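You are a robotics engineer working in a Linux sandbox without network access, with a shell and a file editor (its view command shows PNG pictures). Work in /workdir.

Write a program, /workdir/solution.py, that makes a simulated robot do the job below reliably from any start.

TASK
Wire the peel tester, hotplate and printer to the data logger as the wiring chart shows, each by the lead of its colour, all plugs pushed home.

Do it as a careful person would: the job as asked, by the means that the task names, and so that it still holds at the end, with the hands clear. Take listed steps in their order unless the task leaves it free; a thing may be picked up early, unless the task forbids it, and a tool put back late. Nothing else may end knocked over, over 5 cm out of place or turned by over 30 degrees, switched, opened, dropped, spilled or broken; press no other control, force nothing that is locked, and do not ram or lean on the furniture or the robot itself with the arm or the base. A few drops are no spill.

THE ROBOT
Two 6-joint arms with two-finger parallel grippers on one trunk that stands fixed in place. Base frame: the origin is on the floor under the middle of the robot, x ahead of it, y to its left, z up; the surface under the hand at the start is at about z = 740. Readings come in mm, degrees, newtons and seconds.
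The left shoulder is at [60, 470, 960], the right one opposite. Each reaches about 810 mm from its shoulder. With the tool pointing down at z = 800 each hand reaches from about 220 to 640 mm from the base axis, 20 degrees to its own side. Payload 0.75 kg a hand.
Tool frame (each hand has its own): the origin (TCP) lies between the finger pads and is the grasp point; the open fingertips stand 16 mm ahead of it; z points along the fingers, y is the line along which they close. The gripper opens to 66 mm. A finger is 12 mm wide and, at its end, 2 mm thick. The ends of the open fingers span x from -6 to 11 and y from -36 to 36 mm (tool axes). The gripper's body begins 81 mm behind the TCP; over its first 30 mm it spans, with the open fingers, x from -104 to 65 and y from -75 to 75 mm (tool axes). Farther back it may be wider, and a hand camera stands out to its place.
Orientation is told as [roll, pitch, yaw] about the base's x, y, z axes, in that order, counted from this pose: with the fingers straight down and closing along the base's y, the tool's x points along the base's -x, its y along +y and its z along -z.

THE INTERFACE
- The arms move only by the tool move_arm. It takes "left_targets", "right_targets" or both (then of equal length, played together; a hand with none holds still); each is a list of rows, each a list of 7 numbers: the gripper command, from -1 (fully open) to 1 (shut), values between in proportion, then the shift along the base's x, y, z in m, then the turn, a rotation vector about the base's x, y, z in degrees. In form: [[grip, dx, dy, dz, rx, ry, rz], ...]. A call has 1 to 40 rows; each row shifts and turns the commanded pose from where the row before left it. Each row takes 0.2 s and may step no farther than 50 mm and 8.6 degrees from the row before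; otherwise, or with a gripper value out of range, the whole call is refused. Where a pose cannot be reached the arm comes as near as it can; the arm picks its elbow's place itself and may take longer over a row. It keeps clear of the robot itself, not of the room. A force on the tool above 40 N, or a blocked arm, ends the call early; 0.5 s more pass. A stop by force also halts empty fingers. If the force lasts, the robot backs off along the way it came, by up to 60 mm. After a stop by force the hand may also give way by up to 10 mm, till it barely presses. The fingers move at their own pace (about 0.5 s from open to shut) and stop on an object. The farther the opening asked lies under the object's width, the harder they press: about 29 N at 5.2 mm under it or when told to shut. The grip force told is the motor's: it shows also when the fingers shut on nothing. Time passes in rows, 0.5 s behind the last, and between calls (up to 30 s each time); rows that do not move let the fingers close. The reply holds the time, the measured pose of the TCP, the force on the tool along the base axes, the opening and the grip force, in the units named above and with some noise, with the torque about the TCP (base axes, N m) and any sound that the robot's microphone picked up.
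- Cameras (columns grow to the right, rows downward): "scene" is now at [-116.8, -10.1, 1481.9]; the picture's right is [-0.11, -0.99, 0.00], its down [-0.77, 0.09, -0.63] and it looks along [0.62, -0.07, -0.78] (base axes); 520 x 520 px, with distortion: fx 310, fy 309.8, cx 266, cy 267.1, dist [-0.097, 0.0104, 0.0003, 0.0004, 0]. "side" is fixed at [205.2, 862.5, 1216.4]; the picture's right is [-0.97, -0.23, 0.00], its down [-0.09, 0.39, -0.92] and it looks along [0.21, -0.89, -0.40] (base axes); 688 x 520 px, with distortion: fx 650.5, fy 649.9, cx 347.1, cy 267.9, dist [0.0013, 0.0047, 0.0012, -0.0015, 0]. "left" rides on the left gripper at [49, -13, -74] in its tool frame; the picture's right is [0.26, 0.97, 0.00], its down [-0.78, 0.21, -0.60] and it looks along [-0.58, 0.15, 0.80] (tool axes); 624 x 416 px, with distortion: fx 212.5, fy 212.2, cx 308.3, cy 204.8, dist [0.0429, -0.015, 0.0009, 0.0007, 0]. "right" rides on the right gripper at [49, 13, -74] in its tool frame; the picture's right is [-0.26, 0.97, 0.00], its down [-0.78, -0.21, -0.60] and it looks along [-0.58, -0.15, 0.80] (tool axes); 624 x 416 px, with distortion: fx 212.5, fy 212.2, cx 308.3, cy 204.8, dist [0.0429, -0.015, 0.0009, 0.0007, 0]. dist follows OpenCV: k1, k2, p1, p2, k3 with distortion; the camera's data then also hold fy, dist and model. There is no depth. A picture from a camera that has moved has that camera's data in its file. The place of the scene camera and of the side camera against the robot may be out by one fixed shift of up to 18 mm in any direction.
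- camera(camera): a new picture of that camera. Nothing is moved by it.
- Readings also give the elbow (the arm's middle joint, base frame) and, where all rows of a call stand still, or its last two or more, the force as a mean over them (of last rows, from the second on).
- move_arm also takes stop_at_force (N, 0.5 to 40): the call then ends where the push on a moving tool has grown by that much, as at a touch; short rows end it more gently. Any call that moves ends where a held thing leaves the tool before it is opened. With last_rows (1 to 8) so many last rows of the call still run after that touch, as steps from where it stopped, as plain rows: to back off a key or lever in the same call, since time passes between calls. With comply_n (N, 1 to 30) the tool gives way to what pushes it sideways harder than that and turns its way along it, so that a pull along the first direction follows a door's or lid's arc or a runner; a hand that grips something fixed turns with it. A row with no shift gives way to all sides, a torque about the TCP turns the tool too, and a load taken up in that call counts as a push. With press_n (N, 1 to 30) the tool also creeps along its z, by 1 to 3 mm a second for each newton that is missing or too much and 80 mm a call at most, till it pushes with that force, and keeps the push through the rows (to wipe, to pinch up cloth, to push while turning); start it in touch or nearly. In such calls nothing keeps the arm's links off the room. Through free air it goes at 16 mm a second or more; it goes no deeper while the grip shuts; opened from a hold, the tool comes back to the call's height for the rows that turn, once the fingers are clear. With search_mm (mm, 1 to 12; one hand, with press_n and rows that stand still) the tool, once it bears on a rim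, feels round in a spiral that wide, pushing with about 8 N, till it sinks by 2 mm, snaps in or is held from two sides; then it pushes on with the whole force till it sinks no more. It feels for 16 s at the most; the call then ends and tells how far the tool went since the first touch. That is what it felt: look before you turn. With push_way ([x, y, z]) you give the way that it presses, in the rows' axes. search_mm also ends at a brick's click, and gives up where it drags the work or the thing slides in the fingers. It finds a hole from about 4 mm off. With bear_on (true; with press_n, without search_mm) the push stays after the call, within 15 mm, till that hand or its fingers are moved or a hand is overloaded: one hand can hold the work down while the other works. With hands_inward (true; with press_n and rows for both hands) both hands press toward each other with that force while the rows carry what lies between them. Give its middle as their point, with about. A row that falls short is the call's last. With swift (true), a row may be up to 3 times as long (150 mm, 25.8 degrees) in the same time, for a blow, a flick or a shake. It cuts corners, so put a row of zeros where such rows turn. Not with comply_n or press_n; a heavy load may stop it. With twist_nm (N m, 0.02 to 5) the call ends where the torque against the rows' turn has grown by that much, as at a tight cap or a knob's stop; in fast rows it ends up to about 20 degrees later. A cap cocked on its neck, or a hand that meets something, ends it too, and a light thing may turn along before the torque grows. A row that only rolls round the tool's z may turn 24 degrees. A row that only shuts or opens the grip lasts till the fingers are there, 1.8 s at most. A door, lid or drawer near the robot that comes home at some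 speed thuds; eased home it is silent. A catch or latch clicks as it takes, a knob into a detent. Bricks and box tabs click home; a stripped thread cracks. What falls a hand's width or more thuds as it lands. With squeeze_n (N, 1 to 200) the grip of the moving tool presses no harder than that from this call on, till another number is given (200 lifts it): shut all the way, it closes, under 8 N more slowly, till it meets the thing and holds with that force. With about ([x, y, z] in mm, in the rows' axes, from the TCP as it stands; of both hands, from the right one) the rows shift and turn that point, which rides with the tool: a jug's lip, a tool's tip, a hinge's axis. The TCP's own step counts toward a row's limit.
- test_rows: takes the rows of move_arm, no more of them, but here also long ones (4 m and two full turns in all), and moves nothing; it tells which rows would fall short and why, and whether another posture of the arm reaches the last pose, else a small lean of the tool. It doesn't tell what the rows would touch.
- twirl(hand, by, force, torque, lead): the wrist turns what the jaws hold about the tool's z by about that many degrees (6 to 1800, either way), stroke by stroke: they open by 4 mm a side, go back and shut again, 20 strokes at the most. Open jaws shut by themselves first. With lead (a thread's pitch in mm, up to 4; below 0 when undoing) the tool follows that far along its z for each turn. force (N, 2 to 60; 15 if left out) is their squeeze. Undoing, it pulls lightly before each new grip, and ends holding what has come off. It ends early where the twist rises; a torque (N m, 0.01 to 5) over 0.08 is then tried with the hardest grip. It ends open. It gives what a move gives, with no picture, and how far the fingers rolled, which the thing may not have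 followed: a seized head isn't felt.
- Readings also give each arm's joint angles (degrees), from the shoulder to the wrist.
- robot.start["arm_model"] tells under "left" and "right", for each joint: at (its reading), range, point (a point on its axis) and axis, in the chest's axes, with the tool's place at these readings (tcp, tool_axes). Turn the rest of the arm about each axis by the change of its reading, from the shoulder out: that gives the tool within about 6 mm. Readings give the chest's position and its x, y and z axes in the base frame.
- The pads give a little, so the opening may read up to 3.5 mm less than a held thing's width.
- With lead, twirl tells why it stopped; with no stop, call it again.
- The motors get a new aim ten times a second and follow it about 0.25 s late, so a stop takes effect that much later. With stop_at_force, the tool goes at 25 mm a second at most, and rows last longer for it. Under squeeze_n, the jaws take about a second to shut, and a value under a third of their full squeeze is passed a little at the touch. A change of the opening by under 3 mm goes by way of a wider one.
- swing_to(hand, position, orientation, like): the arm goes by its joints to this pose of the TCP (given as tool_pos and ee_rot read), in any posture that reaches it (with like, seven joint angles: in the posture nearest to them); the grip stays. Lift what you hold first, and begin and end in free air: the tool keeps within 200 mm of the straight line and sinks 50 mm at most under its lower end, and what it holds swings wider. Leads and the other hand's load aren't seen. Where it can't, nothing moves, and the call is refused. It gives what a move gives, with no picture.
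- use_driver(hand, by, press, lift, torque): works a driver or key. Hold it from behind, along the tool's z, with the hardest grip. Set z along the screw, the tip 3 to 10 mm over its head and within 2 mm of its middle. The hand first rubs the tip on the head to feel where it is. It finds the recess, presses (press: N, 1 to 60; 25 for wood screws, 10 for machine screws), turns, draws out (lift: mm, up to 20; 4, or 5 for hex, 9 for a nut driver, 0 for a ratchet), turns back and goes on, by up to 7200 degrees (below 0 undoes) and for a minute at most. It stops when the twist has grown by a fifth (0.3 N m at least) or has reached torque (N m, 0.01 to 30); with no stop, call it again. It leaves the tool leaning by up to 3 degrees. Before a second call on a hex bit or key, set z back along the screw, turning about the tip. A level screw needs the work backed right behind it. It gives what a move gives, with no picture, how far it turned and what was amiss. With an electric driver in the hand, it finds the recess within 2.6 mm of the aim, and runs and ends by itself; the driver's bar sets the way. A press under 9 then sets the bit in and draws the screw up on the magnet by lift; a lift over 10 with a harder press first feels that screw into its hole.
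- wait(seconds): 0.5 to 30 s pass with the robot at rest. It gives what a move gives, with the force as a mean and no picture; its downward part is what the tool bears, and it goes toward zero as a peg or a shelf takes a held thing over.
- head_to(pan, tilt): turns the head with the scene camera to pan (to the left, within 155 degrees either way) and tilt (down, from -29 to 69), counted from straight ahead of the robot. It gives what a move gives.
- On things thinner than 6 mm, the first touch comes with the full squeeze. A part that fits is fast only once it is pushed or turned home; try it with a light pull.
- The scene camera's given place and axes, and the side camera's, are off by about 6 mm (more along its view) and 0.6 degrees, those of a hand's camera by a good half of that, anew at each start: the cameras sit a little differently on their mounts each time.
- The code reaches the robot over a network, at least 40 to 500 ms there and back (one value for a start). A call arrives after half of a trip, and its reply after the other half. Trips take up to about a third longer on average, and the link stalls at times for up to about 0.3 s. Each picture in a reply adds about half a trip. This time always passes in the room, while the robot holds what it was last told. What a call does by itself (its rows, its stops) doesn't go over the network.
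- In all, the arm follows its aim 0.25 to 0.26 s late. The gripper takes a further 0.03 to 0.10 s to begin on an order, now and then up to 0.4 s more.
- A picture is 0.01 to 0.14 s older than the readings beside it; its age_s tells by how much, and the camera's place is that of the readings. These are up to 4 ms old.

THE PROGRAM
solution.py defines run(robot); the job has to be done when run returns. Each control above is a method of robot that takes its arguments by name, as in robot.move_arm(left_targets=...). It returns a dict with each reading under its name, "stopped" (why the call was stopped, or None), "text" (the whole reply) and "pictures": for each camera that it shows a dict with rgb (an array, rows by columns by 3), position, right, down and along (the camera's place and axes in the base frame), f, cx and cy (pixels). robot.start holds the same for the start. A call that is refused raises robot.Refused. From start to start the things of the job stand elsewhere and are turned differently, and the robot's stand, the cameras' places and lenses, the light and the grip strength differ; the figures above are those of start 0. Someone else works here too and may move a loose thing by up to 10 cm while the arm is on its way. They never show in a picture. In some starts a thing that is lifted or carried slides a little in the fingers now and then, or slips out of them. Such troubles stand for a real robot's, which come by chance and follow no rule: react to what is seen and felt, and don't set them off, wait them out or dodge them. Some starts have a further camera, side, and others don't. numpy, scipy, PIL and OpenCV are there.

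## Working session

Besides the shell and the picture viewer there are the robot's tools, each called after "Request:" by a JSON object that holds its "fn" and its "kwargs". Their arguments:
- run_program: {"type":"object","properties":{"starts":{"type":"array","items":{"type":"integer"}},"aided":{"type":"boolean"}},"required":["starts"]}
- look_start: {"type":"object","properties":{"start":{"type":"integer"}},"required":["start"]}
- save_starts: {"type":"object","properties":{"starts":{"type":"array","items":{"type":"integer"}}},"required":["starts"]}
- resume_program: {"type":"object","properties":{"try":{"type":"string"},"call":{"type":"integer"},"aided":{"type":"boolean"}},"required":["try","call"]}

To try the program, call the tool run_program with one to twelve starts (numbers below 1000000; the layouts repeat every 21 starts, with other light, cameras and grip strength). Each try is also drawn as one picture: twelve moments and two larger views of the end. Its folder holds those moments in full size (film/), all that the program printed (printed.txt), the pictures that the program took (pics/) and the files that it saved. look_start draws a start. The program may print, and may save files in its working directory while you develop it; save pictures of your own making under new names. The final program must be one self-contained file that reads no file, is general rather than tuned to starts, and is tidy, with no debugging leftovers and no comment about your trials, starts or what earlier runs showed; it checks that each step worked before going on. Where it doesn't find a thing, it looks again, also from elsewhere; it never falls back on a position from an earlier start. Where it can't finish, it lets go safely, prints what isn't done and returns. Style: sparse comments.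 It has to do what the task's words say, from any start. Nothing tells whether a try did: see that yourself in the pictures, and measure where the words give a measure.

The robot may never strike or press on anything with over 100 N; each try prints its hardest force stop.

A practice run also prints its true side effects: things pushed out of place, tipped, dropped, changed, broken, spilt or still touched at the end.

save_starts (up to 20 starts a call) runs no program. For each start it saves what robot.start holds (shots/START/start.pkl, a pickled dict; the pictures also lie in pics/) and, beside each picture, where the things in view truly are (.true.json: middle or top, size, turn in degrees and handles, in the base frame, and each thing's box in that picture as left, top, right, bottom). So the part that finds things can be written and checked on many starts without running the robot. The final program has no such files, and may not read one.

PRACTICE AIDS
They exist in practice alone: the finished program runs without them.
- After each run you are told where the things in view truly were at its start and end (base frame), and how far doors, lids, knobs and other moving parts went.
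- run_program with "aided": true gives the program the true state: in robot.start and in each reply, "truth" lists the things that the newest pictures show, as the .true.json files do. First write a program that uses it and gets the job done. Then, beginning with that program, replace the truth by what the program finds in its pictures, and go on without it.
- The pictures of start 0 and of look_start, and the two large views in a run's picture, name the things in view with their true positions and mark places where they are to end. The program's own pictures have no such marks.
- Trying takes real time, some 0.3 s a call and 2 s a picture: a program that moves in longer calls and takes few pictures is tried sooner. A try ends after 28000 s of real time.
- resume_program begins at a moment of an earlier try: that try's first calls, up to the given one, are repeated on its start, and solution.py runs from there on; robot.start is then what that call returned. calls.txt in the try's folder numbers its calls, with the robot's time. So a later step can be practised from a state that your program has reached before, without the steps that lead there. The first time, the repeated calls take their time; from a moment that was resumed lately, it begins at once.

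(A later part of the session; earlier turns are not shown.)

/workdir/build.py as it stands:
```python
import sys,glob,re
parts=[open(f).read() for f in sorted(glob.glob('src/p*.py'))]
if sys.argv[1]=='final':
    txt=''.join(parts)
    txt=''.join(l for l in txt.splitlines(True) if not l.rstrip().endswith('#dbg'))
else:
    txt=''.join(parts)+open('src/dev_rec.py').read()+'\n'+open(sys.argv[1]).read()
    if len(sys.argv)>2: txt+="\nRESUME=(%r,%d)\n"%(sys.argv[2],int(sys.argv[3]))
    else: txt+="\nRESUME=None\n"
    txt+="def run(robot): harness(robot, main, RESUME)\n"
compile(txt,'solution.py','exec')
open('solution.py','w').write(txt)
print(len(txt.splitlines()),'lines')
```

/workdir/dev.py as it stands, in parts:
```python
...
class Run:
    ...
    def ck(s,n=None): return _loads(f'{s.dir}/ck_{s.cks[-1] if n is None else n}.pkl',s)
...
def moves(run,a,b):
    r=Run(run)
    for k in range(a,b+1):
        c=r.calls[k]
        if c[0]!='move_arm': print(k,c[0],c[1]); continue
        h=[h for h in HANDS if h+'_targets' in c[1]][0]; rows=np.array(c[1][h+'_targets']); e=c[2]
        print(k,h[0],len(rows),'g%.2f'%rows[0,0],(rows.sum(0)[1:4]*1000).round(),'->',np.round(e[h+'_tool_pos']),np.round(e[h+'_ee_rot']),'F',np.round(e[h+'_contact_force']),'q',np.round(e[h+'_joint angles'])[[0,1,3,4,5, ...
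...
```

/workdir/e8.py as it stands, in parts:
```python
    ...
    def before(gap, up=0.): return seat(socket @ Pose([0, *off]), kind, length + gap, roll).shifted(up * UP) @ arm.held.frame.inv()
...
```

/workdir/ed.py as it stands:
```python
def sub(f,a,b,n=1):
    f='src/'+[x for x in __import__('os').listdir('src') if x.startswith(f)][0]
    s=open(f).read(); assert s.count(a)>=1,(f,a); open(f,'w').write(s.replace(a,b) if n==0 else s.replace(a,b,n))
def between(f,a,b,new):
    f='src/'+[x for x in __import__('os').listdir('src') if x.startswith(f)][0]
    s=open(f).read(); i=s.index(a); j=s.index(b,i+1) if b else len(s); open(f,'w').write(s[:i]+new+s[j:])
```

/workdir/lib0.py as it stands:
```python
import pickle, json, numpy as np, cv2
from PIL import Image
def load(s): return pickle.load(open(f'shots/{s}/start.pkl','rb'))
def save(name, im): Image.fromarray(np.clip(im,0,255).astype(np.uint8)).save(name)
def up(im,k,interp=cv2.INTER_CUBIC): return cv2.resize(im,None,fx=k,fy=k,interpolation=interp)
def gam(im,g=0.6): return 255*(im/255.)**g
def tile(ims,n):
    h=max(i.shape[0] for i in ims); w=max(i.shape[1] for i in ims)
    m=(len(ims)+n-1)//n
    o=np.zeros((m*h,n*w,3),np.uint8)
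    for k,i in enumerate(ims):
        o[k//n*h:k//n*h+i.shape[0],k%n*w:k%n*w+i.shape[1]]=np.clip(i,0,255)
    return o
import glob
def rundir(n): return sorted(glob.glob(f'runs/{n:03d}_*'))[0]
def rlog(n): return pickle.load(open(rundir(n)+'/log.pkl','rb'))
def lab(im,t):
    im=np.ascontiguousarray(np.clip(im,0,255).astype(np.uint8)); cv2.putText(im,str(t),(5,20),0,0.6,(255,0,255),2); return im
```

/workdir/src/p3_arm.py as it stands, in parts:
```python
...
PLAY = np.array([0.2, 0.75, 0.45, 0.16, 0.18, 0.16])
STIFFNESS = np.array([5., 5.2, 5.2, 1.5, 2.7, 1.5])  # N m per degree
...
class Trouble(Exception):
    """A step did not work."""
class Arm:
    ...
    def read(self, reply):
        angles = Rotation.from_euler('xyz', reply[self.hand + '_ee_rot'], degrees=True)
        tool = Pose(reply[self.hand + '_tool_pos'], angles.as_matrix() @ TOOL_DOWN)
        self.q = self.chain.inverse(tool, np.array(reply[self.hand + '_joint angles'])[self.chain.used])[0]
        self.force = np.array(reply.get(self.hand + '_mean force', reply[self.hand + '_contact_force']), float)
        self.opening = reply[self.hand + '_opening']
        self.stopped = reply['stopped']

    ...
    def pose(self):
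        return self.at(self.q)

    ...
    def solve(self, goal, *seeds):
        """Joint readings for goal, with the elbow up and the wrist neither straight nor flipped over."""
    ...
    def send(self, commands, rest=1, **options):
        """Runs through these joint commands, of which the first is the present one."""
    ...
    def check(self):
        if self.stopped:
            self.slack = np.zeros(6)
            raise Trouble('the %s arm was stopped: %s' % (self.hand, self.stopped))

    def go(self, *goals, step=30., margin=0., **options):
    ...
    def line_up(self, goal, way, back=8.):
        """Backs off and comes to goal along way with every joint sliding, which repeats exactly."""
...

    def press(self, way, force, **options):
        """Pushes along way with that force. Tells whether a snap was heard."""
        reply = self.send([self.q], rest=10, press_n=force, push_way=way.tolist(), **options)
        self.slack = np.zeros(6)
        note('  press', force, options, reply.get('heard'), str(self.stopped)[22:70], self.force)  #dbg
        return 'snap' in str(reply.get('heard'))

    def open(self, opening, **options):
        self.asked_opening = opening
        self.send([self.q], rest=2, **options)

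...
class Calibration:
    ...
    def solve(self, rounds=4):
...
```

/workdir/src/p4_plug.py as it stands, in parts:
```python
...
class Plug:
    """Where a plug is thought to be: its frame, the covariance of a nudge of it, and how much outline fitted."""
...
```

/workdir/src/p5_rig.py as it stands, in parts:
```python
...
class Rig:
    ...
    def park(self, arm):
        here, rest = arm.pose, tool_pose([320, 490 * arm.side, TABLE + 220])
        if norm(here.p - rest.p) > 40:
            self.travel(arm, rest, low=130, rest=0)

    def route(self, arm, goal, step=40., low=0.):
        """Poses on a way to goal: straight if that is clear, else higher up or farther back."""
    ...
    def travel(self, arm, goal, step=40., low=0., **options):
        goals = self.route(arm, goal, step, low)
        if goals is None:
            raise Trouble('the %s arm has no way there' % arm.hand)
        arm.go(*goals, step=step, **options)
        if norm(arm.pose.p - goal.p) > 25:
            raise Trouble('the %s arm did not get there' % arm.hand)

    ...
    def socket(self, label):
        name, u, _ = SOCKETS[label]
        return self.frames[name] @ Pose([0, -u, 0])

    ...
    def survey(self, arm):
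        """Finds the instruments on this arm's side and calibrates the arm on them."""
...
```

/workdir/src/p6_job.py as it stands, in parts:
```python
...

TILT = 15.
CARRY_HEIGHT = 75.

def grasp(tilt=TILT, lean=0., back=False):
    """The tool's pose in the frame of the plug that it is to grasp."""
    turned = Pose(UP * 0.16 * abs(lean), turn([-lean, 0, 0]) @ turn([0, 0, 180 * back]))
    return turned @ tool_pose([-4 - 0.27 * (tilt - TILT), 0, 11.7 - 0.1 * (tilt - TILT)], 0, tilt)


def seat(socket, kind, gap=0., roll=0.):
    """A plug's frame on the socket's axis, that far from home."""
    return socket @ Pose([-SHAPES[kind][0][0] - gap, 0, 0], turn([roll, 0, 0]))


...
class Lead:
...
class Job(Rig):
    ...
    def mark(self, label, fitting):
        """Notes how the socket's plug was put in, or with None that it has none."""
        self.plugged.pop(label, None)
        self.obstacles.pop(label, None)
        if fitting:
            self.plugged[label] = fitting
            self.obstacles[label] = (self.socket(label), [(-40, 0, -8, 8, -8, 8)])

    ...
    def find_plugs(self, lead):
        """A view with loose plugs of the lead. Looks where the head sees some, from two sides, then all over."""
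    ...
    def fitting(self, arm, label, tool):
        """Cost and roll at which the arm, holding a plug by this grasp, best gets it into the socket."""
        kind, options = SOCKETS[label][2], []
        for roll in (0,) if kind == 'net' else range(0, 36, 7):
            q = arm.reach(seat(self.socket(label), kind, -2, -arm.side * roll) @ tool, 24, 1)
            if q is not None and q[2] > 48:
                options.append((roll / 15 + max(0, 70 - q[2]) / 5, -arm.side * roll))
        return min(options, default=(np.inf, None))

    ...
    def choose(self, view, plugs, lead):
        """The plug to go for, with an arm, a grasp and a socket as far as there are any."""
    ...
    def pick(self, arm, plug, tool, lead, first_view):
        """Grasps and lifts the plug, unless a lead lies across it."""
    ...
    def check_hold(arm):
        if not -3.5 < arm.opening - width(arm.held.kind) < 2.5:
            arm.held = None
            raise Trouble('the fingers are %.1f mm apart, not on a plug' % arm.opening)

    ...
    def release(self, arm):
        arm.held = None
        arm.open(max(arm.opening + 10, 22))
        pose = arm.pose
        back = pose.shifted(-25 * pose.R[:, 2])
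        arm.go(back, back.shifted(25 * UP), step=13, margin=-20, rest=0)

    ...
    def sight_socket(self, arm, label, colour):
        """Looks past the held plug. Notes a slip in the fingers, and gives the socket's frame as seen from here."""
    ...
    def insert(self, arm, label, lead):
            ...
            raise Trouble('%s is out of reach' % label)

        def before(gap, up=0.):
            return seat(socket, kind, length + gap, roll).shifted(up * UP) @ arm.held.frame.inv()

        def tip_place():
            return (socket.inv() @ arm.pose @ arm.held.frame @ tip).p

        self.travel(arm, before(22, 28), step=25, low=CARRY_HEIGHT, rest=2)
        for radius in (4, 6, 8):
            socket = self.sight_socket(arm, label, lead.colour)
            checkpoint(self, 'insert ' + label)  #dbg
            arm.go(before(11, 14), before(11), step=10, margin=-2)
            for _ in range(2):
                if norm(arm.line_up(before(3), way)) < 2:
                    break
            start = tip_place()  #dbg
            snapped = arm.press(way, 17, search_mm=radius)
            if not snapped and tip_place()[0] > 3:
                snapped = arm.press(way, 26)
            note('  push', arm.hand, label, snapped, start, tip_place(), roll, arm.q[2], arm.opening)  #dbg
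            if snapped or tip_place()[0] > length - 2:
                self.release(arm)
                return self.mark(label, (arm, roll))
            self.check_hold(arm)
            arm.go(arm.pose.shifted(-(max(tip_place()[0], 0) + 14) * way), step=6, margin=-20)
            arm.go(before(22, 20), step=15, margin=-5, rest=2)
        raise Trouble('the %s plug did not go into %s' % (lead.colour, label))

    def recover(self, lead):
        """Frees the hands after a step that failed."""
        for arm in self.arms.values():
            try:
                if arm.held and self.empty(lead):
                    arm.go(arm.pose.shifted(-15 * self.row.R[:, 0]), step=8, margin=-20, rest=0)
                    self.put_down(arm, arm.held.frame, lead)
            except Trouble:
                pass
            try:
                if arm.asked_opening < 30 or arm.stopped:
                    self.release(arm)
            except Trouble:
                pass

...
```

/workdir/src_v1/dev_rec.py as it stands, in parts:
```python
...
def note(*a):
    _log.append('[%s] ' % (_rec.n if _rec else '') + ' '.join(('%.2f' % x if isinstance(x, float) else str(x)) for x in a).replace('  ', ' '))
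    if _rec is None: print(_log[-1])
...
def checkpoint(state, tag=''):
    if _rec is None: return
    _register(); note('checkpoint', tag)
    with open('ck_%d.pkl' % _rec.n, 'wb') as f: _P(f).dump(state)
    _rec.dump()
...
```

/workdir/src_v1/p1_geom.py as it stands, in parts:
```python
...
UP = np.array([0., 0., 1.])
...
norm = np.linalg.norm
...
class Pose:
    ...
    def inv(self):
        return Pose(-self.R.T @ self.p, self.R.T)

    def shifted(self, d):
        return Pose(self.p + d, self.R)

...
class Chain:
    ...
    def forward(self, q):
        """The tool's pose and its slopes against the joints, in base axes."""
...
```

Request:
{"fn": "run_program", "kwargs": {"starts": [3,4], "aided": true}}

```text
start 3: the program ran to its end; ended at 780 s after 460 calls; force stops 1, the hardest at 42 N; side effects: none; picture: runs/017_start3/film.png
truly, at the start (base frame, mm): red lead middle [458.0, 63.0, 742.0]; red plug middle [416.0, 209.0, 746.0], turned 9.0 degrees; red plug middle [455.0, 215.0, 746.0], turned 9.0 degrees; blue lead middle [315.0, -63.0, 743.0]; blue plug middle [286.0, -212.0, 746.0], turned 170.0 degrees; blue plug middle [326.0, -214.0, 746.0], turned -180.0 degrees; black lead middle [470.0, 176.0, 743.0]; black plug middle [434.0, 324.0, 746.0], turned -6.0 degrees; black plug middle [474.0, 319.0, 746.0], turned -6.0 degrees; yellow lead middle [294.0, 168.0, 744.0]; yellow plug middle [258.0, 315.0, 746.0], turned 6.0 degrees; yellow plug middle [297.0, 319.0, 746.0], turned 3.0 degrees; orange lead middle [399.0, -67.0, 742.0]; orange plug middle [422.0, -214.0, 746.0], turned -169.0 degrees; orange plug middle [460.0, -205.0, 746.0], turned -159.0 degrees; green lead middle [278.0, -221.0, 743.0]
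truly, at the end (base frame, mm): red lead middle [460.0, 33.0, 748.0]; red plug middle [521.0, 63.0, 776.0], turned -89.0 degrees; red plug middle [455.0, 214.0, 746.0], turned 8.0 degrees; blue lead middle [318.0, -63.0, 743.0]; blue plug middle [286.0, -212.0, 746.0], turned 171.0 degrees; blue plug middle [337.0, -215.0, 746.0], turned -180.0 degrees; black lead middle [476.0, 52.0, 754.0]; black plug middle [444.0, 250.0, 746.0], turned -4.0 degrees; black plug middle [520.0, -21.0, 775.0], turned -93.0 degrees; yellow lead middle [294.0, 168.0, 744.0]; yellow plug middle [258.0, 315.0, 746.0], turned 6.0 degrees; yellow plug middle [297.0, 319.0, 746.0], turned 3.0 degrees; orange lead middle [399.0, -68.0, 742.0]; orange plug middle [422.0, -214.0, 746.0], turned -169.0 degrees; orange plug middle [460.0, -205.0, 746.0], turned -160.0 degrees; green lead middle [352.0, -169.0, 751.0]

start 4: the program ran to its end; ended at 497 s after 332 calls; force stops 0; side effects: none; picture: runs/017_start4/film.png
truly, at the start (base frame, mm): red lead middle [366.0, 129.0, 742.0]; red plug middle [368.0, 281.0, 746.0], turned -8.0 degrees; red plug middle [408.0, 275.0, 746.0], turned -8.0 degrees; blue lead middle [262.0, -73.0, 742.0]; blue plug middle [294.0, -222.0, 746.0], turned -160.0 degrees; blue plug middle [332.0, -208.0, 746.0], turned -160.0 degrees; black lead middle [458.0, 259.0, 742.0]; black plug middle [435.0, 407.0, 746.0], turned 1.0 degrees; black plug middle [475.0, 408.0, 746.0], turned 1.0 degrees; yellow lead middle [267.0, 294.0, 742.0]; yellow plug middle [311.0, 439.0, 746.0], turned -24.0 degrees; yellow plug middle [347.0, 422.0, 746.0], turned -24.0 degrees; orange lead middle [415.0, -126.0, 743.0]; orange plug middle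 [463.0, -269.0, 746.0], turned -157.0 degrees; orange plug middle [492.0, -250.0, 746.0], turned -159.0 degrees; green lead middle [393.0, -125.0, 744.0]
truly, at the end (base frame, mm): red lead middle [342.0, 109.0, 748.0]; red plug middle [368.0, 277.0, 746.0], turned -25.0 degrees; red plug middle [523.0, 113.0, 776.0], turned -89.0 degrees; blue lead middle [259.0, -74.0, 742.0]; blue plug middle [294.0, -222.0, 746.0], turned -160.0 degrees; blue plug middle [332.0, -208.0, 746.0], turned -160.0 degrees; black lead middle [387.0, 76.0, 747.0]; black plug middle [432.0, 242.0, 746.0], turned -17.0 degrees; black plug middle [521.0, 29.0, 776.0], turned -91.0 degrees; yellow lead middle [267.0, 294.0, 742.0]; yellow plug middle [311.0, 439.0, 746.0], turned -24.0 degrees; yellow plug middle [347.0, 422.0, 746.0], turned -24.0 degrees; orange lead middle [436.0, -100.0, 743.0]; orange plug middle [456.0, -251.0, 746.0], turned -163.0 degrees; orange plug middle [489.0, -236.0, 746.0], turned -167.0 degrees; green lead middle [365.0, -56.0, 744.0]
```

```bash
cd /workdir; ./lg 017_start3 | grep -a -A70 "TRIAL OUT 1 (0, 0)" | cut -c1-130
```

```text
[58] TRIAL OUT 1 (0, 0) own roll -35 elbow 62.82 lineups 3 [-2.39 0.23 2.08]
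[58] C [1.23 0.55 0.62] slide [-0.07 0.16 -0.33 -0.09 0.17 0.06]
[59] F 2 [ 0.78 -0.82 3.76] [-5.2 4.1 1.3] 
[60] F 2 [ 0.64 -2.75 2.71] [-8.3 5.3 1.4] 
[61] F 5 [ 0.87 -3.68 2.74] [-8.3 5.3 1.2] 
[62] F 8 [ 0.93 -4.7 3.03] [-7. 3.2 0.1] 
[63] F 11 [ 0.94 -4.82 2.94] [-11.2 6.3 0.9] 
[65] unloaded [ 1.21 -1.06 -0.72] [ 1.9 -2.1 0.7] slip [-0.22 -1.03 -0.72] 0.35 ([512.0, -22.0, 775.0], -90.0, 92) [541.93 -18.06 
[70] slip? [-1.26 -1.65] [-0.65 -0.55 -0.7 ] 0.39
[70] socket 4 [-0.17 0.07 -0.09]
[74] TRIAL OUT 1 (1, 0) own roll -35 elbow 62.90 lineups 3 [-2.68 1.21 0.11]
[74] C [1.24 0.55 0.63] slide [-0.07 0.16 -0.33 -0.09 0.17 0.07]
[75] F 2 [0.79 1.7 0.67] [-6.5 4.6 1.3] 
[76] F 2 [ 1.15 -0.75 -0.18] [-6.4 4.4 2.3] 
[77] F 5 [ 1.97 -0.98 -0.11] [-8.2 5.4 0.9] 
[78] F 8 [ 2.45 -0.88 -0.01] [-5.4 1.7 -2.1] 
[79] F 11 [ 3.26 -0.8 -0.24] [-10.4 7.1 0.3] 
[80] F 14 [ 4.8 -0.92 -0.15] [-10.8 6.1 0.2] 
[81] F 14 [ 5.42 -0.97 -0.5 ] [-15. 10.1 1.5] 
[82] F 17 [ 5.81 -1.09 -0.42] [-10.4 5.2 -0.5] 
[83] F 20 [ 6.4 -1.13 -0.26] [-16.5 9.5 -1.3] 
[84] F 23 [ 8.58 -1.01 -0.27] [-15.8 8. -2. ] 
[85] F 23 [10.11 -1.12 -0.39] [-17.4 8.8 -0.9] snap 
[86] F 23 [10.22 -1.18 -0.43] [-20.4 12.4 1. ] 
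[88] unloaded [10.06 -0.66 -0.25] [-0.1 0.4 6.7] slip [-0.46 0.92 -0.3 ] 0.36 ([521.0, -21.0, 776.0], -90.0, 91) [541.77 -18.03 77
[90] pull F -3 [ 9.55 -0.13 0.12] [10.7 -9.1 -3.8] 
[91] pull F -6 [ 7. -0.04 0.02] [ 7.7 -7.8 -1.3] 
[92] pull F -3 [ 6.49 -0.09 -0.03] [ 12.6 -10.7 -3.2] 
[93] pull F -6 [ 3.72 -0.13 0.05] [ 7.7 -6.4 0.1] 
[99] slip? [-1.97 -1.76] [-0.46 -0.99 0.41] 0.37
[99] socket 4 [-0.32 0.2 0.07]
[103] TRIAL OUT 1 (-1, 0) own roll -35 elbow 62.55 lineups 3 [-2.84 -1.88 -0.11]
[103] C [1.24 0.55 0.63] slide [-0.07 0.16 -0.33 -0.09 0.17 0.06]
[104] F 2 [ 1.87 -1.72 1.44] [-5.6 4.3 1.6] 
[105] F 2 [ 3.43 -1.07 -0.02] [-11.6 10.5 4.4] 
[106] F 2 [ 4.98 -1.06 -0.1 ] [-12.1 10.9 5. ] 
[107] F 2 [ 5.88 -1.28 -0.42] [-14.9 12.5 6. ] 
[108] F 5 [ 6.49 -1.38 -0.3 ] [-15.7 13.7 6.2] 
[109] F 8 [ 8.23 -1.3 -0.37] [-11.6 9.7 2.7] 
[110] F 8 [10.27 -1.22 -0.32] [-15.2 11.4 4.5] snap 
[111] F 8 [10.48 -1.37 -0.54] [-18.8 14.9 6.1] 
[112] F 11 [10.6 -1.49 -0.54] [-17.2 13.7 5.4] 
[114] unloaded [10.48 -1.39 -0.74] [-12.7 10.7 8. ] slip [-0.24 1.21 -0.95] 0.36 ([521.0, -22.0, 776.0], -89.0, 91) [541.53 -17.97
[116] pull F -3 [ 9.94 -0.7 -0.27] [10.5 -6.6 -3. ] 
[117] pull F -6 [ 9.85 -0.62 -0.29] [ 9.4 -7.8 -2.8] 
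[118] pull F -9 [ 8.48 -0.63 -0.4 ] [ 9. -6.7 -0.3] 
[119] pull F -6 [ 8.18 -0.53 -0.49] [11.7 -9.1 -2.5] 
[120] pull F -9 [ 8.17 -0.57 -0.35] [12.8 -8.8 -1.3] 
[121] pull F -12 [ 7.37 -0.56 -0.33] [11.4 -8.8 -1.6] 
[122] pull F -15 [ 6.35 -0.65 -0.59] [12.5 -9.2 -1.1] 
[123] pull F -18 [ 3.61 -0.62 -0.5 ] [ 8.5 -3.2 2.4] 
[127] slip? [-1.36 -1.48] [-0.4 -0.77 -0.45] 0.38
[127] socket 5 [-0.05 0.01 -0.09]
[131] TRIAL OUT 1 (0, 1) own roll -35 elbow 62.70 lineups 3 [-2.41 -1.4 4.29]
[131] C [1.24 0.56 0.62] slide [-0.07 0.16 -0.33 -0.09 0.17 0.07]
[132] F 2 [ 0.65 -1.15 4.32] [-7.6 4.6 2. ] 
[133] F 2 [ 0.76 -2.86 3.12] [-5. 3.5 2.4] 
[134] F 5 [ 0.89 -3.02 2.96] [-6.9 4.6 2.1] 
[135] F 8 [ 0.87 -3.82 3.29] [-8.2 5.1 0.6] 
[136] F 11 [ 0.87 -5.19 3.76] [-6.7 4.5 1.4] 
[138] unloaded [ 0.93 -2.5 1.3 ] [ 2.2 -3.6 -0.3] slip [-0.04 -1.19 0.2 ] 0.36 ([512.0, -23.0, 776.0], -90.0, 92) [541.76 -18.23 7
[143] slip? [-1.55 -1.49] [-0.42 -0.74 0.07] 0.40
[143] socket 4 [-0.16 -0.01 -0.15]
[146] TRIAL OUT 1 (0, -1) own roll -35 elbow 62.83 lineups 2 [-3.61 0.41 -1.16]
[146] C [1.24 0.54 0.63] slide [-0.07 0.16 -0.32 -0.09 0.17 0.06]
[147] F 2 [ 0.89 1.66 -0.19] [-7. 5.2 1.5] 
[148] F 2 [ 2.1 -0.68 -0.01] [-7.2 4.7 1.9] 
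[149] F 2 [ 2.29 -0.68 -0.02] [-7.5 5.7 3.2] 
[150] F 5 [ 3.32 -0.74 -0.17] [-10. 6.2 2.1] 
[151] F 8 [ 4.02 -0.83 -0.07] [-11. 6.3 1.1] 
[152] F 11 [ 4.53 -1.02 -0.17] [-12.4 7.3 1.1] 
```

```bash
cd /workdir; for s in 3 4; do ./lg 017_start$s | grep -a "TRIAL\|unloaded\|snap\|TROUBLE\|push\|force on" | cut -c1-140 | sed 's/slip \[[^]]*\]//; s/own //'; done
```

```text
[58] TRIAL OUT 1 (0, 0) roll -35 elbow 62.82 lineups 3 [-2.39 0.23 2.08]
[65] unloaded [ 1.21 -1.06 -0.72] [ 1.9 -2.1 0.7]  0.35 ([512.0, -22.0, 775.0], -90.0, 92) [541.93 -18.06 775.2 ]
[74] TRIAL OUT 1 (1, 0) roll -35 elbow 62.90 lineups 3 [-2.68 1.21 0.11]
[85] F 23 [10.11 -1.12 -0.39] [-17.4 8.8 -0.9] snap 
[88] unloaded [10.06 -0.66 -0.25] [-0.1 0.4 6.7]  0.36 ([521.0, -21.0, 776.0], -90.0, 91) [541.77 -18.03 775.1 ]
[103] TRIAL OUT 1 (-1, 0) roll -35 elbow 62.55 lineups 3 [-2.84 -1.88 -0.11]
[110] F 8 [10.27 -1.22 -0.32] [-15.2 11.4 4.5] snap 
[114] unloaded [10.48 -1.39 -0.74] [-12.7 10.7 8. ]  0.36 ([521.0, -22.0, 776.0], -89.0, 91) [541.53 -17.97 775.26]
[131] TRIAL OUT 1 (0, 1) roll -35 elbow 62.70 lineups 3 [-2.41 -1.4 4.29]
[138] unloaded [ 0.93 -2.5 1.3 ] [ 2.2 -3.6 -0.3]  0.36 ([512.0, -23.0, 776.0], -90.0, 92) [541.76 -18.23 775.11]
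[146] TRIAL OUT 1 (0, -1) roll -35 elbow 62.83 lineups 2 [-3.61 0.41 -1.16]
[156] F 17 [10.26 -0.89 0.02] [-17.9 10.7 2.7] snap 
[160] unloaded [10.34 -0.94 -0.22] [-5.9 5.2 10.2]  0.36 ([521.0, -21.0, 775.0], -90.0, 91) [541.6 -18.36 775.06]
[175] press 17 {'search_mm': 4} snap t hand): it sank and bears again, or is held fro [-11.89 8.3 4.24]
[175] push left OUT 1 True [-3.93 1.2 -3.01] [10.82 -1.23 -1.32] -35 53.40 12.00
[194] TRIAL CH 2 (0, 0) roll -21 elbow 73.88 lineups 3 [-2.39 -0.39 1.08]
[206] F 20 [13.88 -0.53 -1.6 ] [-15.8 8.3 -2. ] snap 
[210] unloaded [14.06 -0.37 -1.66] [-7. 5.8 7.9]  0.77 ([523.0, 63.0, 776.0], -89.0, 91) [541.96 65.38 774.88]
[226] TRIAL CH 2 (1, 0) roll -21 elbow 74.29 lineups 3 [-3.73 1.38 -0.86]
[237] F 14 [13.12 -0.85 -1.46] [-13.7 7.3 -0.2] snap 
[241] unloaded [13.69 -0.38 -1.58] [-2.1 1.5 7.9]  0.78 ([523.0, 63.0, 776.0], -89.0, 91) [542.2 65.58 774.6 ]
[254] TRIAL CH 2 (-1, 0) roll -21 elbow 73.70 lineups 2 [-2.95 -0.98 -0.07]
[264] F 14 [12.34 -0.45 -1.61] [-14.4 8.4 -0.6] snap 
[268] unloaded [13.94 -0.35 -1.93] [-7.7 6.2 8.5]  0.77 ([523.0, 63.0, 776.0], -89.0, 91) [542.21 65.21 774.62]
[285] TRIAL CH 2 (0, 1) roll -21 elbow 73.99 lineups 2 [-2.97 0.67 1.2 ]
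[292] unloaded [ 1.63 -0.46 -1.57] [-1. 1.4 1.6]  0.77 ([511.0, 63.0, 775.0], -90.0, 91) [542.32 65.4 774.49]
[301] TRIAL CH 2 (0, -1) roll -21 elbow 73.41 lineups 3 [-2.47 -1.52 -1.37]
[308] unloaded [ 1.09 -2.04 -3.62] [-1.1 1.9 6.4]  0.77 ([510.0, 61.0, 774.0], -89.0, 93) [542.25 65.58 774.38]
[317] press 26 {} None hand): the force on the tool passed its limit a [-16.43 12.17 6.18]
[317] push left CH 2 False [-2.26 -1.02 0.88] [12.15 -1.16 -5.25] -21 53.64 10.90
[338] TRIAL NET (0, 0) roll 0 elbow 72.58 lineups 2 [-3.25 -0.41 -0.18]
[349] F 17 [11.11 1.5 1. ] [-15.7 -7.8 0.2] snap 
[353] unloaded [11.2 0.99 0.45] [-3.7 -2.6 7.9]  0.89 None [ 542.02 -102.22 775.12]
[370] TRIAL NET (1, 0) roll 0 elbow 72.00 lineups 3 [-2.56 2.22 1.76]
[377] unloaded [-1.75 3.56 0.17] [0.4 0.8 0.4]  0.94 None [ 541.81 -102.66 775.11]
[386] TRIAL NET (-1, 0) roll 0 elbow 72.96 lineups 3 [-3.69 -0.64 -0.23]
[400] unloaded [7.84 1.45 0.6 ] [-2. -1.3 4.6]  0.98 None [ 541.43 -103.09 775.16]
[414] TRIAL NET (0, 1) roll 0 elbow 72.64 lineups 3 [-3.18 -0.14 1.08]
[421] unloaded [2.11 0.76 0.87] [1.5 2.4 3.1]  0.94 None [ 541.51 -102.95 775.33]
[430] TRIAL NET (0, -1) roll 0 elbow 72.79 lineups 3 [-4.3 1.04 -1.41]
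[438] F 14 [11.14 1.66 1.02] [-13.3 -8.6 1.6] snap 
[442] unloaded [12.16 1.37 0.29] [-5.8 -3.2 8.4]  0.91 None [ 541.56 -103. 775.18]
[458] press 17 {'search_mm': 4} snap ht hand): it sank and bears again, or is held fr [-10.37 -6.5 4.84]
[458] push right NET True [-2.74 1.02 0.86] [11.71 1.26 -0.69] 0 66.70 14.90
[57] TRIAL OUT 1 (0, 0) roll -28 elbow 73.09 lineups 3 [-3.29 0.58 -2.14]
[64] F 8 [8.36 0.36 0.14] [-12.4 9.3 3.7] snap 
[68] unloaded [ 9.14 0.2 -1.01] [-6.8 5.9 8.3]  0.32 ([521.0, 29.0, 776.0], -90.0, 91) [530.79 25.35 775.08]
[82] TRIAL OUT 1 (1, 0) roll -28 elbow 73.18 lineups 2 [-2.79 1.17 -0.38]
[91] F 20 [ 8.11 0.69 -0.55] [-12.2 6.5 -1.1] snap 
[95] unloaded [ 9.01 0.73 -1.13] [-4.4 4. 4.8]  0.38 ([521.0, 29.0, 776.0], -90.0, 91) [531. 25.19 775.1 ]
[110] TRIAL OUT 1 (-1, 0) roll -28 elbow 73.01 lineups 3 [-2.58 -1.33 0.93]
[117] unloaded [-0.42 -2.98 -2.24] [ 3. -1.2 -0.2]  0.37 ([511.0, 26.0, 774.0], -91.0, 92) [530.82 25.54 775.31]
[126] TRIAL OUT 1 (0, 1) roll -28 elbow 73.21 lineups 3 [-2.08 0.38 2.54]
[133] unloaded [-0.67 -4.5 2.5 ] [ 0.1 -1.4 0.7]  0.31 ([511.0, 24.0, 779.0], -91.0, 91) [530.79 25.28 775.31]
[142] TRIAL OUT 1 (0, -1) roll -28 elbow 73.59 lineups 3 [-3.58 0.96 -2.73]
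[149] F 11 [ 8.36 0.29 -1. ] [-13.5 9.1 1.8] snap 
[153] unloaded [ 9.79 -0.21 -1.7 ] [-3.9 4.1 7.3]  0.36 ([521.0, 29.0, 776.0], -90.0, 90) [530.42 25.77 775.5 ]
[166] press 17 {'search_mm': 4} snap t hand): it sank and bears again, or is held fro [-12.32 8.72 4.39]
[166] push left OUT 1 True [-2.64 0.97 -1.29] [ 8.91 -0.28 -2.29] -28 66.11 11.60
[184] TRIAL CH 2 (0, 0) roll -7 elbow 77.06 lineups 2 [-2.85 0.52 -0.26]
[193] F 14 [10.97 0.23 0.68] [-12.7 6.9 0.6] snap 
[197] unloaded [12.7 -0.01 0.27] [-7.5 5.2 7.4]  0.71 ([523.0, 113.0, 776.0], -89.0, 91) [531.77 109.62 774.75]
[210] TRIAL CH 2 (1, 0) roll -7 elbow 77.51 lineups 1 [-2.87 0.27 -0.31]
[220] F 14 [11.96 -0.03 0.23] [-12.8 7.7 0.6] snap 
[224] unloaded [13.26 -0.29 -0.03] [-9. 6.5 7.4]  0.71 ([523.0, 113.0, 776.0], -90.0, 91) [531.28 109.9 775. ]
[240] TRIAL CH 2 (-1, 0) roll -7 elbow 77.08 lineups 3 [-2.07 -0.92 -0.26]
[246] unloaded [-1.17 -3.48 -2.47] [-0.8 -0.4 1.4]  0.70 ([509.0, 109.0, 772.0], -90.0, 92) [531.35 109.9 774.91]
[254] TRIAL CH 2 (0, 1) roll -7 elbow 77.27 lineups 2 [-3.05 -0.06 0.88]
[265] F 17 [13.05 -0.27 0.11] [-13.8 6.7 -1.3] snap 
[269] unloaded [13.24 -0.36 -0.3 ] [-7.1 4.5 5.9]  0.69 ([523.0, 113.0, 775.0], -89.0, 91) [531.26 110.28 775.2 ]
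[282] TRIAL CH 2 (0, -1) roll -7 elbow 77.43 lineups 2 [-3.3 -0.03 -1.13]
[290] F 11 [12.2 -0. -0.35] [-13.9 8.2 1.8] snap 
[294] unloaded [12.98 -0.17 -0.65] [-8.6 6.8 10.3]  0.69 ([523.0, 113.0, 775.0], -89.0, 92) [531.3 110.25 775.23]
[309] press 17 {'search_mm': 4} snap t hand): it sank and bears again, or is held fro [-11.13 6.77 4.54]
[309] push left CH 2 True [-2.68 0. -0.47] [12.53 -0.33 -1.31] -7 70.89 11.00
[323] TROUBLE the right arm has no way there
```

```bash
cd /workdir; cat > tr1.py <<'E'
import sys
exec(open('dev.py').read())
r=Run(sys.argv[1]); last=None
for k,c in r.calls.items():
    t=c[2].get('truth')
    if not t or k<int(sys.argv[3]): continue
    p=[(x['centre'],x['yaw'],x['tilt']) for x in t if x['name']==sys.argv[2]+' plug' and x['centre'][2]>765]
    if p and p!=last: print(k,p); last=p
E
python3 tr1.py 017_start3 black 160; python3 -c "
exec(open('dev.py').read())
moves('017_start3',172,178); moves('017_start3',314,319)"
```

```text
160 [([521.0, -21.0, 775.0], -90.0, 91)]
161 [([521.0, -21.0, 776.0], -90.0, 91)]
162 [([521.0, -21.0, 775.0], -90.0, 92)]
163 [([520.0, -21.0, 775.0], -90.0, 92)]
165 [([519.0, -21.0, 775.0], -90.0, 92)]
166 [([515.0, -21.0, 775.0], -90.0, 92)]
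167 [([511.0, -21.0, 775.0], -90.0, 91)]
169 [([498.0, -21.0, 767.0], -90.0, 91)]
170 [([497.0, -16.0, 808.0], -90.0, 92)]
172 [([499.0, -22.0, 777.0], -90.0, 91)]
173 [([503.0, -25.0, 774.0], -91.0, 91)]
174 [([506.0, -21.0, 772.0], -90.0, 91)]
175 [([520.0, -22.0, 775.0], -90.0, 92)]
177 [([520.0, -20.0, 775.0], -93.0, 92)]
193 [([520.0, -21.0, 775.0], -93.0, 92)]
172 l 5 g1.00 [  3.  -6. -32.] -> [504.  -6. 790.] [-37.  -9.   9.] F [-3.  3.  1.] q [42. 53. 65. 32. 31. 24.] 12.0  
173 l 6 g1.00 [ 7.  1. -3.] -> [508.  -9. 788.] [-36. -10.   8.] F [-4.  4.  2.] q [42. 55. 63. 31. 32. 25.] 12.0  
174 l 6 g1.00 [4. 4. 1.] -> [511.  -5. 786.] [-37.  -9.   9.] F [-5.  4.  1.] q [42. 55. 63. 33. 32. 24.] 12.0  
175 l 10 g1.00 [0. 0. 0.] -> [526.  -6. 790.] [-36.  -7.   6.] F [-6.  6.  2.] q [40. 59. 53. 31. 41. 25.] 12.0 snap  row 10 (left hand): it sank and bears again, or is held from two sides; the com
176 l 2 g0.33 [0. 0. 0.] -> [526.  -6. 790.] [-36.  -7.   6.] F [-3.  3.  0.] q [40. 59. 53. 31. 41. 25.] 22.0  
177 l 4 g0.33 [-2. 13. 56.] -> [523.   7. 830.] [-36.  -7.   6.] F [ 1. -1. -3.] q [39. 52. 58. 30. 43. 26.] 22.0  
178 l 16 g0.33 [-218.  477.  124.] -> [311. 476. 981.] [-6.  1. -1.] F [ 3.  1. -0.] q [ -6. -17. 123.   6.  76.  -8.] 22.0  
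314 l 6 g1.00 [  6.   2. -38.] -> [498.  75. 786.] [-23. -10.   6.] F [-0.  0.  2.] q [39. 46. 76. 16. 36. 31.] 10.9  
315 l 6 g1.00 [13. -2.  7.] -> [509.  75. 790.] [-23. -10.   6.] F [-5.  4.  1.] q [38. 47. 74. 15. 37. 32.] 10.9  
316 l 10 g1.00 [0. 0. 0.] -> [520.  75. 793.] [-21.  -4.   2.] F [-2.  1.  6.] q [36. 52. 61. 17. 52. 29.] 10.9   row 10 (left hand): it sank and bears again, or is held from two sides; the com
317 l 10 g1.00 [0. 0. 0.] -> [524.  72. 792.] [-19.  -1.   4.] F [-1.  1.  8.] q [36. 56. 54. 17. 58. 33.] 10.9   row 5 (left hand): the force on the tool passed its limit at 42 N (the readings
318 l 2 g0.33 [0. 0. 0.] -> [523.  69. 792.] [-20.  -1.   4.] F [ 3. -2.  1.] q [36. 56. 54. 17. 58. 32.] 21.6  
319 l 4 g0.33 [ 1.  8. 59.] -> [522.  79. 836.] [-19.  -1.   3.] F [ 0. -0. -3.] q [36. 51. 55. 16. 63. 33.] 21.6  
```

```bash
cd /workdir; ./lg 017_start3 | grep -a -A17 "TRIAL NET (-1, 0)\|TRIAL NET (0, 1)\|TRIAL NET (0, 0)" | cut -c1-100; ./lg 017_start4 | tail -12 | cut -c1-200
```

```text
[338] TRIAL NET (0, 0) own roll 0 elbow 72.58 lineups 2 [-3.25 -0.41 -0.18]
[338] C [ 0.91 -0.32 0.56] slide [-0.08 0.13 -0.26 0.06 0.09 -0.16]
[339] F 2 [0.01 0.23 0.91] [-3.9 -4.5 0.3] 
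[340] F 2 [1.44 0.96 1.07] [-7.4 -5.7 2.3] 
[341] F 2 [2.03 1.08 0.93] [-7.4 -5.9 2.8] 
[342] F 5 [3.75 1.05 1.07] [-6.5 -3.2 1.6] 
[343] F 5 [5.19 0.96 1.04] [-9.8 -6.9 1.4] 
[344] F 5 [6.09 1.14 0.94] [-12.1 -8.8 4.9] 
[345] F 8 [6.29 1.25 0.94] [-10.1 -4.6 2.9] 
[346] F 11 [6.6 1.25 0.94] [-12.7 -7.1 2.5] 
[347] F 14 [7.1 1.43 1.04] [-13.5 -8.5 2.4] 
[348] F 17 [9.49 1.31 0.86] [-9.3 -3.7 -1.5] 
[349] F 17 [11.11 1.5 1. ] [-15.7 -7.8 0.2] snap 
[350] F 17 [11.29 1.62 0.9 ] [-18.1 -10.3 2.3] 
[351] F 20 [11.28 1.66 0.94] [-19.2 -10.3 0.9] 
[353] unloaded [11.2 0.99 0.45] [-3.7 -2.6 7.9] slip [-0.57 0.96 -2.41] 0.89 None [ 542.02 -102.22 7
[355] pull F -3 [11.27 0.61 0.47] [8.9 5.5 0.1] 
[356] pull F -6 [11.27 0.51 0.57] [ 8.7 6.4 -3.2] 
--
[386] TRIAL NET (-1, 0) own roll 0 elbow 72.96 lineups 3 [-3.69 -0.64 -0.23]
[386] C [ 0.91 -0.32 0.56] slide [-0.08 0.13 -0.26 0.06 0.09 -0.16]
[387] F 2 [-1.03 -1.88 -0.3 ] [-5.6 -4.4 1.1] 
[388] F 2 [-1.04 -1.07 -0.6 ] [-8.4 -5. 0.6] 
[389] F 5 [-0.85 -0.37 -0.68] [-8.6 -5.5 0.9] 
[390] F 8 [1.31 0.68 0.21] [-5.7 -3.1 -2.7] 
[391] F 8 [3.14 1.4 0.15] [-8.6 -6.6 0. ] 
[392] F 8 [4.98 1.5 0.14] [-7.6 -4.5 0.1] 
[393] F 8 [5.7 1.39 0.3 ] [-6. -1.6 -0.9] 
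[394] F 11 [6. 1.55 0.24] [-9.8 -3.7 0.9] 
[395] F 14 [6.41 1.66 0.14] [-11.2 -5.7 0.2] 
[396] F 17 [6.99 1.79 0.2 ] [-13.2 -6.7 -0.1] 
[397] F 20 [7.21 1.86 0.12] [-13.6 -5.8 -0.9] 
[398] F 23 [7.73 1.83 0.11] [-14.8 -6.3 -0.6] 
[400] unloaded [7.84 1.45 0.6 ] [-2. -1.3 4.6] slip [-0.26 0.97 -1.92] 0.98 None [ 541.43 -103.09 77
[410] slip? [1.61 0.81] [-0.16 0.85 -1.43] 0.94
[410] socket 6 [-0.21 -0.22 0.33]
[414] TRIAL NET (0, 1) own roll 0 elbow 72.64 lineups 3 [-3.18 -0.14 1.08]
[414] C [ 0.91 -0.32 0.56] slide [-0.08 0.13 -0.26 0.06 0.09 -0.16]
[415] F 2 [-0.93 1.18 3.06] [-5.7 -4.7 -1.1] 
[416] F 2 [-0.52 1.65 2.63] [-6.2 -4.1 0. ] 
[417] F 5 [-0.14 1.58 1.84] [-5.9 -3.6 0.8] 
[418] F 8 [0.07 1.58 1.75] [-7. -4.4 -0.4] 
[419] F 11 [0.36 1.59 1.4 ] [-9. -5.3 -0.6] 
[421] unloaded [2.11 0.76 0.87] [1.5 2.4 3.1] slip [-0.16 0.76 -0.46] 0.94 None [ 541.51 -102.95 775
[426] slip? [1.02 0.98] [-0.09 0.69 -0.02] 0.91
[426] socket 6 [-0.19 -0.23 0.19]
[430] TRIAL NET (0, -1) own roll 0 elbow 72.79 lineups 3 [-4.3 1.04 -1.41]
[430] C [ 0.91 -0.32 0.56] slide [-0.08 0.13 -0.26 0.06 0.09 -0.16]
[431] F 2 [0.4 0.68 1.24] [-4.9 -5. 1.1] 
[432] F 2 [3.13 1.08 1.06] [-9. -6.5 4.7] 
[433] F 2 [5.77 1.19 1.18] [-9.5 -8.8 4.9] 
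[434] F 2 [6.37 1.25 0.73] [-11. -8.4 6. ] 
[435] F 5 [6.84 1.25 0.94] [-12. -7. 6.6] 
[436] F 8 [7.25 1.45 0.94] [-13.4 -8.8 5.1] 
[306] socket 13 [ 0.15 -0.12 -0.17]
[306] checkpoint insert CH 2
[309] press 17 {'search_mm': 4} snap t hand): it sank and bears again, or is held fro [-11.13 6.77 4.54]
[309] push left CH 2 True [-2.68 0. -0.47] [12.53 -0.33 -1.31] -7 70.89 11.00
[315] plugs [ 373. -276. 747.] [([ 403.7, -275. , 747. ], [ 1., -5., -96.], 1.0)), ([ 363.5, -279.1, 748.4], [ 2., -5., -90.], 0.98))]
[317] above [ 406.33 -275.13 746.89] [-0.35 -0.19 -0. ] 1.00 1.00
[317] crossing 0
[320] down [-0.71 0.09 -1.07] 29.00 0.00 [-6.3 -4.4 7.2]
[322] hold 15.00 [-0.17 0.18 13.02] [-0.43 0.18 0.23 -0.69 -0.27 0.91] 0.91
[323] TROUBLE the right arm has no way there
[326] put down [330.08 -71.36 746. ] -90.32
[332] wall 554.76 in calls 495.37
```

```bash
cd /workdir; cat > db1.py <<'E'
exec(open('dev.py').read())
r=Run('017_start4'); job=r.ck(306); arm=job.arms['right']; arm.read(r.calls[323][2]); print(arm.q, arm.pose.p)
job.mark('CH 2',(job.arms['left'],-7))
for tilt in (7,15,23,30):
    arm.held=Plug('net',grasp(tilt).inv(),[1]*6); arm.asked_opening=0
    print(tilt, job.fitting(arm,'NET',grasp(tilt)))
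    goal=seat(job.socket('NET'),'net',13+22,0).shifted(28*UP)@grasp(tilt)
    print(goal.p, arm.solve(goal,arm.q), arm.solve(goal,arm.chain.q0), job.route(arm,goal,25,75) is not None)
moves('017_start4',316,325)
E
python3 db1.py
```

```text
[ 35.99  31.65  99.45 -14.29  57.85 137.06] [ 407.87 -270.31  795.72]
7 (inf, None)
[480.02 -57.19 815.9 ] [46.6  55.71 47.43 -6.06 70.99 48.53] [46.6  55.71 47.43 -6.06 70.99 48.53] True
15 (inf, None)
[477.86 -57.17 815.1 ] [ 48.83  50.88  58.09 -13.52  60.52  54.5 ] [ 48.83  50.88  58.09 -13.52  60.51  54.5 ] True
23 (np.float64(2.7284641201034203), 0)
[475.7  -57.16 814.3 ] [ 51.13  47.68  66.35 -23.06  52.09  63.13] [ 51.13  47.68  66.35 -23.06  52.09  63.13] True
30 (np.float64(1.3152717430216598), 0)
[473.81 -57.15 813.6 ] [ 53.17  45.94  72.22 -33.51  46.58  73.11] [ 53.17  45.94  72.22 -33.51  46.58  73.11] True
316 r 19 g0.09 [ 62.  21. -29.] -> [ 410. -266.  787.] [  1. -17. -94.] F [0. 1. 3.] q [ 37.  33.  99. -16.  59. 140.] 29.9  
317 camera {'camera': 'right'}
318 r 3 g0.12 [  1.   1. -21.] -> [ 411. -267.  768.] [  1. -15. -93.] F [-0.  1.  2.] q [ 36.  35. 100. -15.  54. 139.] 28.9  
319 r 6 g0.12 [ 7.  4. -9.] -> [ 413. -265.  757.] [  1. -14. -93.] F [-4. -3.  5.] q [ 36.  36.  99. -15.  53. 138.] 28.8  
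320 r 6 g0.12 [-1. -1. -1.] -> [ 413. -266.  757.] [  1. -15. -93.] F [-6. -4.  7.] q [ 36.  36. 100. -15.  53. 139.] 28.6  
321 r 2 g1.00 [0. 0. 0.] -> [ 413. -266.  757.] [  2. -15. -93.] F [-6. -2.  8.] q [ 36.  36. 100. -15.  53. 139.] 15.0  
322 camera {'camera': 'right'}
323 r 3 g1.00 [ 2.  2. 51.] -> [ 414. -265.  794.] [  1. -14. -93.] F [-0.  0. -5.] q [ 36.  32. 100. -14.  58. 137.] 15.0  
324 l 2 g0.03 [0. 0. 0.] -> [322. 490. 973.] [-1. -2.  1.] F [ 0.  0. -1.] q [ -5. -17. 125.   1.  70.  -5.] 32.1  
325 l 4 g0.03 [ 3.  1. 55.] -> [ 325.  490. 1023.] [-1. -2.  1.] F [ 0.  0. -2.] q [ -5. -18. 116.   1.  80.  -5.] 32.1  
```

```bash
cd /workdir; cat > edit1.py <<'E'
from ed import *
between('p3', "    def press(self, way", "    def open(self", '''    def command(self, joints):
        """Sets the joints' command. Tells whether a snap was heard."""
        start = self.q + self.slack
        reply = self.send([start, (start + joints) / 2, joints])
        self.slack = joints - self.q
        self.check()
        return 'snap' in str(reply.get('heard'))

    def creep(self, shift, push=(0, 0, 0)):
        """Shifts the command, and adds what the soft joints need to push harder by so many newtons."""
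        J = self.chain.forward(self.q)[1]
        return self.command(self.q + self.slack + np.linalg.solve(J, np.r_[shift, 0, 0, 0])
                            + np.degrees(J[:3].T @ push) / 1000 / STIFFNESS)

    def brace(self, way):
        """Takes up the joints' play for a move along way."""
        self.command(self.q + PLAY * np.tanh(30 * np.linalg.solve(self.chain.forward(self.q)[1], np.r_[way, 0, 0, 0])))

    def shove(self, way, limit, entry=-np.inf):
        """Pushes along way in short steps, harder where it stalls but lightly up to entry. Tells of a snap."""
        start, aim, gone, force, snapped = self.pose.p, 0., -2., 0., False
        for _ in range(25):
            last, gone = gone, (self.pose.p - start) @ way
            more = 4. * (gone - last < 1.2)
            if more and (force > 7 and gone < entry or force > 40 or -self.force @ way > limit):
                break
            heard = self.creep((gone + 2.5 - aim) * way, more * way)
            aim, force = gone + 2.5, force + more
            if snapped:
                break
            snapped = heard
        note('  shove', _, snapped or heard, gone, force, self.force)  #dbg
        self.command(self.q)
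        return snapped or heard

    def feel(self, way, radius):
        """Feels round for a hole, pushing lightly along way. Tells of a snap."""
        reply = self.send([self.q], rest=10, press_n=9, push_way=way.tolist(), search_mm=radius)
        self.slack = np.zeros(6)
        note('  feel', radius, reply.get('heard'), str(self.stopped)[22:70], self.force)  #dbg
        return 'snap' in str(reply.get('heard'))

''')
between('p6', "        self.travel(arm, before(22, 28)", "    def recover", '''        self.travel(arm, before(22, 28), step=25, low=CARRY_HEIGHT, rest=2)
        for attempt in range(6):
            socket = self.sight_socket(arm, label, lead.colour)
            checkpoint(self, 'insert ' + label)  #dbg
            if OFF: socket = socket @ Pose([0, *OFF])  #dbg
            # A push makes the tip slide inward and down on the rim, so a search begins on the far side.
            aim = 1.2 * np.array([arm.side, 1]) * (0, 1, 2, 0, 1, 2)[attempt]
            arm.go(before(15, 14), before(15), step=10, margin=-2)
            arm.line_up(before(8), way)
            for depth in (-5, -3, -1.5):
                place = tip_place()
                arm.creep(socket.R @ np.r_[depth - place[0], 0.8 * (aim - place[1:])])
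            start = tip_place()  #dbg
            snapped = attempt > 0 and arm.feel(way, 3 + attempt // 2)
            felt = tip_place()  #dbg
            if attempt > 0:
                arm.brace(way)
            snapped = arm.shove(way, 19 if snapped else 24, 3 - tip_place()[0]) or snapped
            note('  push', arm.hand, label, attempt, snapped, start, felt, tip_place(), roll, arm.q[2], arm.opening)  #dbg
            self.check_hold(arm)
            if snapped:
                if OFF is not None: return  #dbg
                self.release(arm)
                return self.mark(label, (arm, roll))
            arm.go(arm.pose.shifted(-(max(tip_place()[0], 0) + 14) * way), step=6, margin=-20)
            arm.go(before(22, 20), step=15, margin=-5, rest=2)
        raise Trouble('the %s plug did not go into %s' % (lead.colour, label))

''')
sub('p6', "max(0, 70 - q[2]) / 5", "max(0, 74 - q[2]) / 4")
sub('p6', "TILT = 15.\n", "OFF = None  #dbg\nTILT = 15.\n")
E
python3 edit1.py; cat > e9.py <<'E'
def truth_of(robot, colour, socket):
    t = [x for x in (robot.truth or []) if x['name'] == colour + ' plug']
    if not t: return None
    x = min(t, key=lambda x: norm(np.array(x['centre']) - socket.p))
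    return x['centre'], x['yaw'], x['tilt']

def main(robot, job=None):
    global OFF, CARRY_HEIGHT
    job = Job(robot)
    for a in job.arms.values(): job.park(a)
    for a in job.arms.values(): job.survey(a)
    for colour, label, other in (('black', 'OUT 1', 'MOTOR'), ('red', 'CH 3', 'LOAD'), ('green', 'NET', 'DATA')):
        lead = Lead(colour, label, other)
        lead.labels = (label,)
        try:
            CARRY_HEIGHT = 75
            view, plugs = job.find_plugs(lead)
            plug, arm, tool, lab = job.choose(view, plugs, lead)
            if not job.pick(arm, plug, tool, lead, view): continue
            for OFF in ((0, 0), (2.5, 0), (-2.5, 0), (0, 2.5), (0, -2.5), None):
                note('TRIAL', label, OFF)
                job.insert(arm, label, lead)
                CARRY_HEIGHT = 0
                note('  truth', truth_of(robot, colour, job.socket(label)))
                if OFF is not None:
                    way = job.socket(label).R[:, 0]
                    p0 = arm.pose.p
                    arm.brace(-way)
                    s = 0; F = 0; last = -2
                    for k in range(25):
                        d = (p0 - arm.pose.p) @ way
                        if d > 18: break
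                        more = 4 if d - last < 1.2 else (-4 if F > 0 else 0)
                        arm.creep(-(d + 3 - s) * way, -more * way); s, F, last = d + 3, F + more, d
                    arm.creep(-8 * way, F * way)
            job.park(arm)
            note('  truth', truth_of(robot, colour, job.socket(label)))
        except Trouble as t:
            note('TROUBLE', str(t)); job.recover(lead)
E
python3 build.py e9.py
```

```text
1584 lines
```

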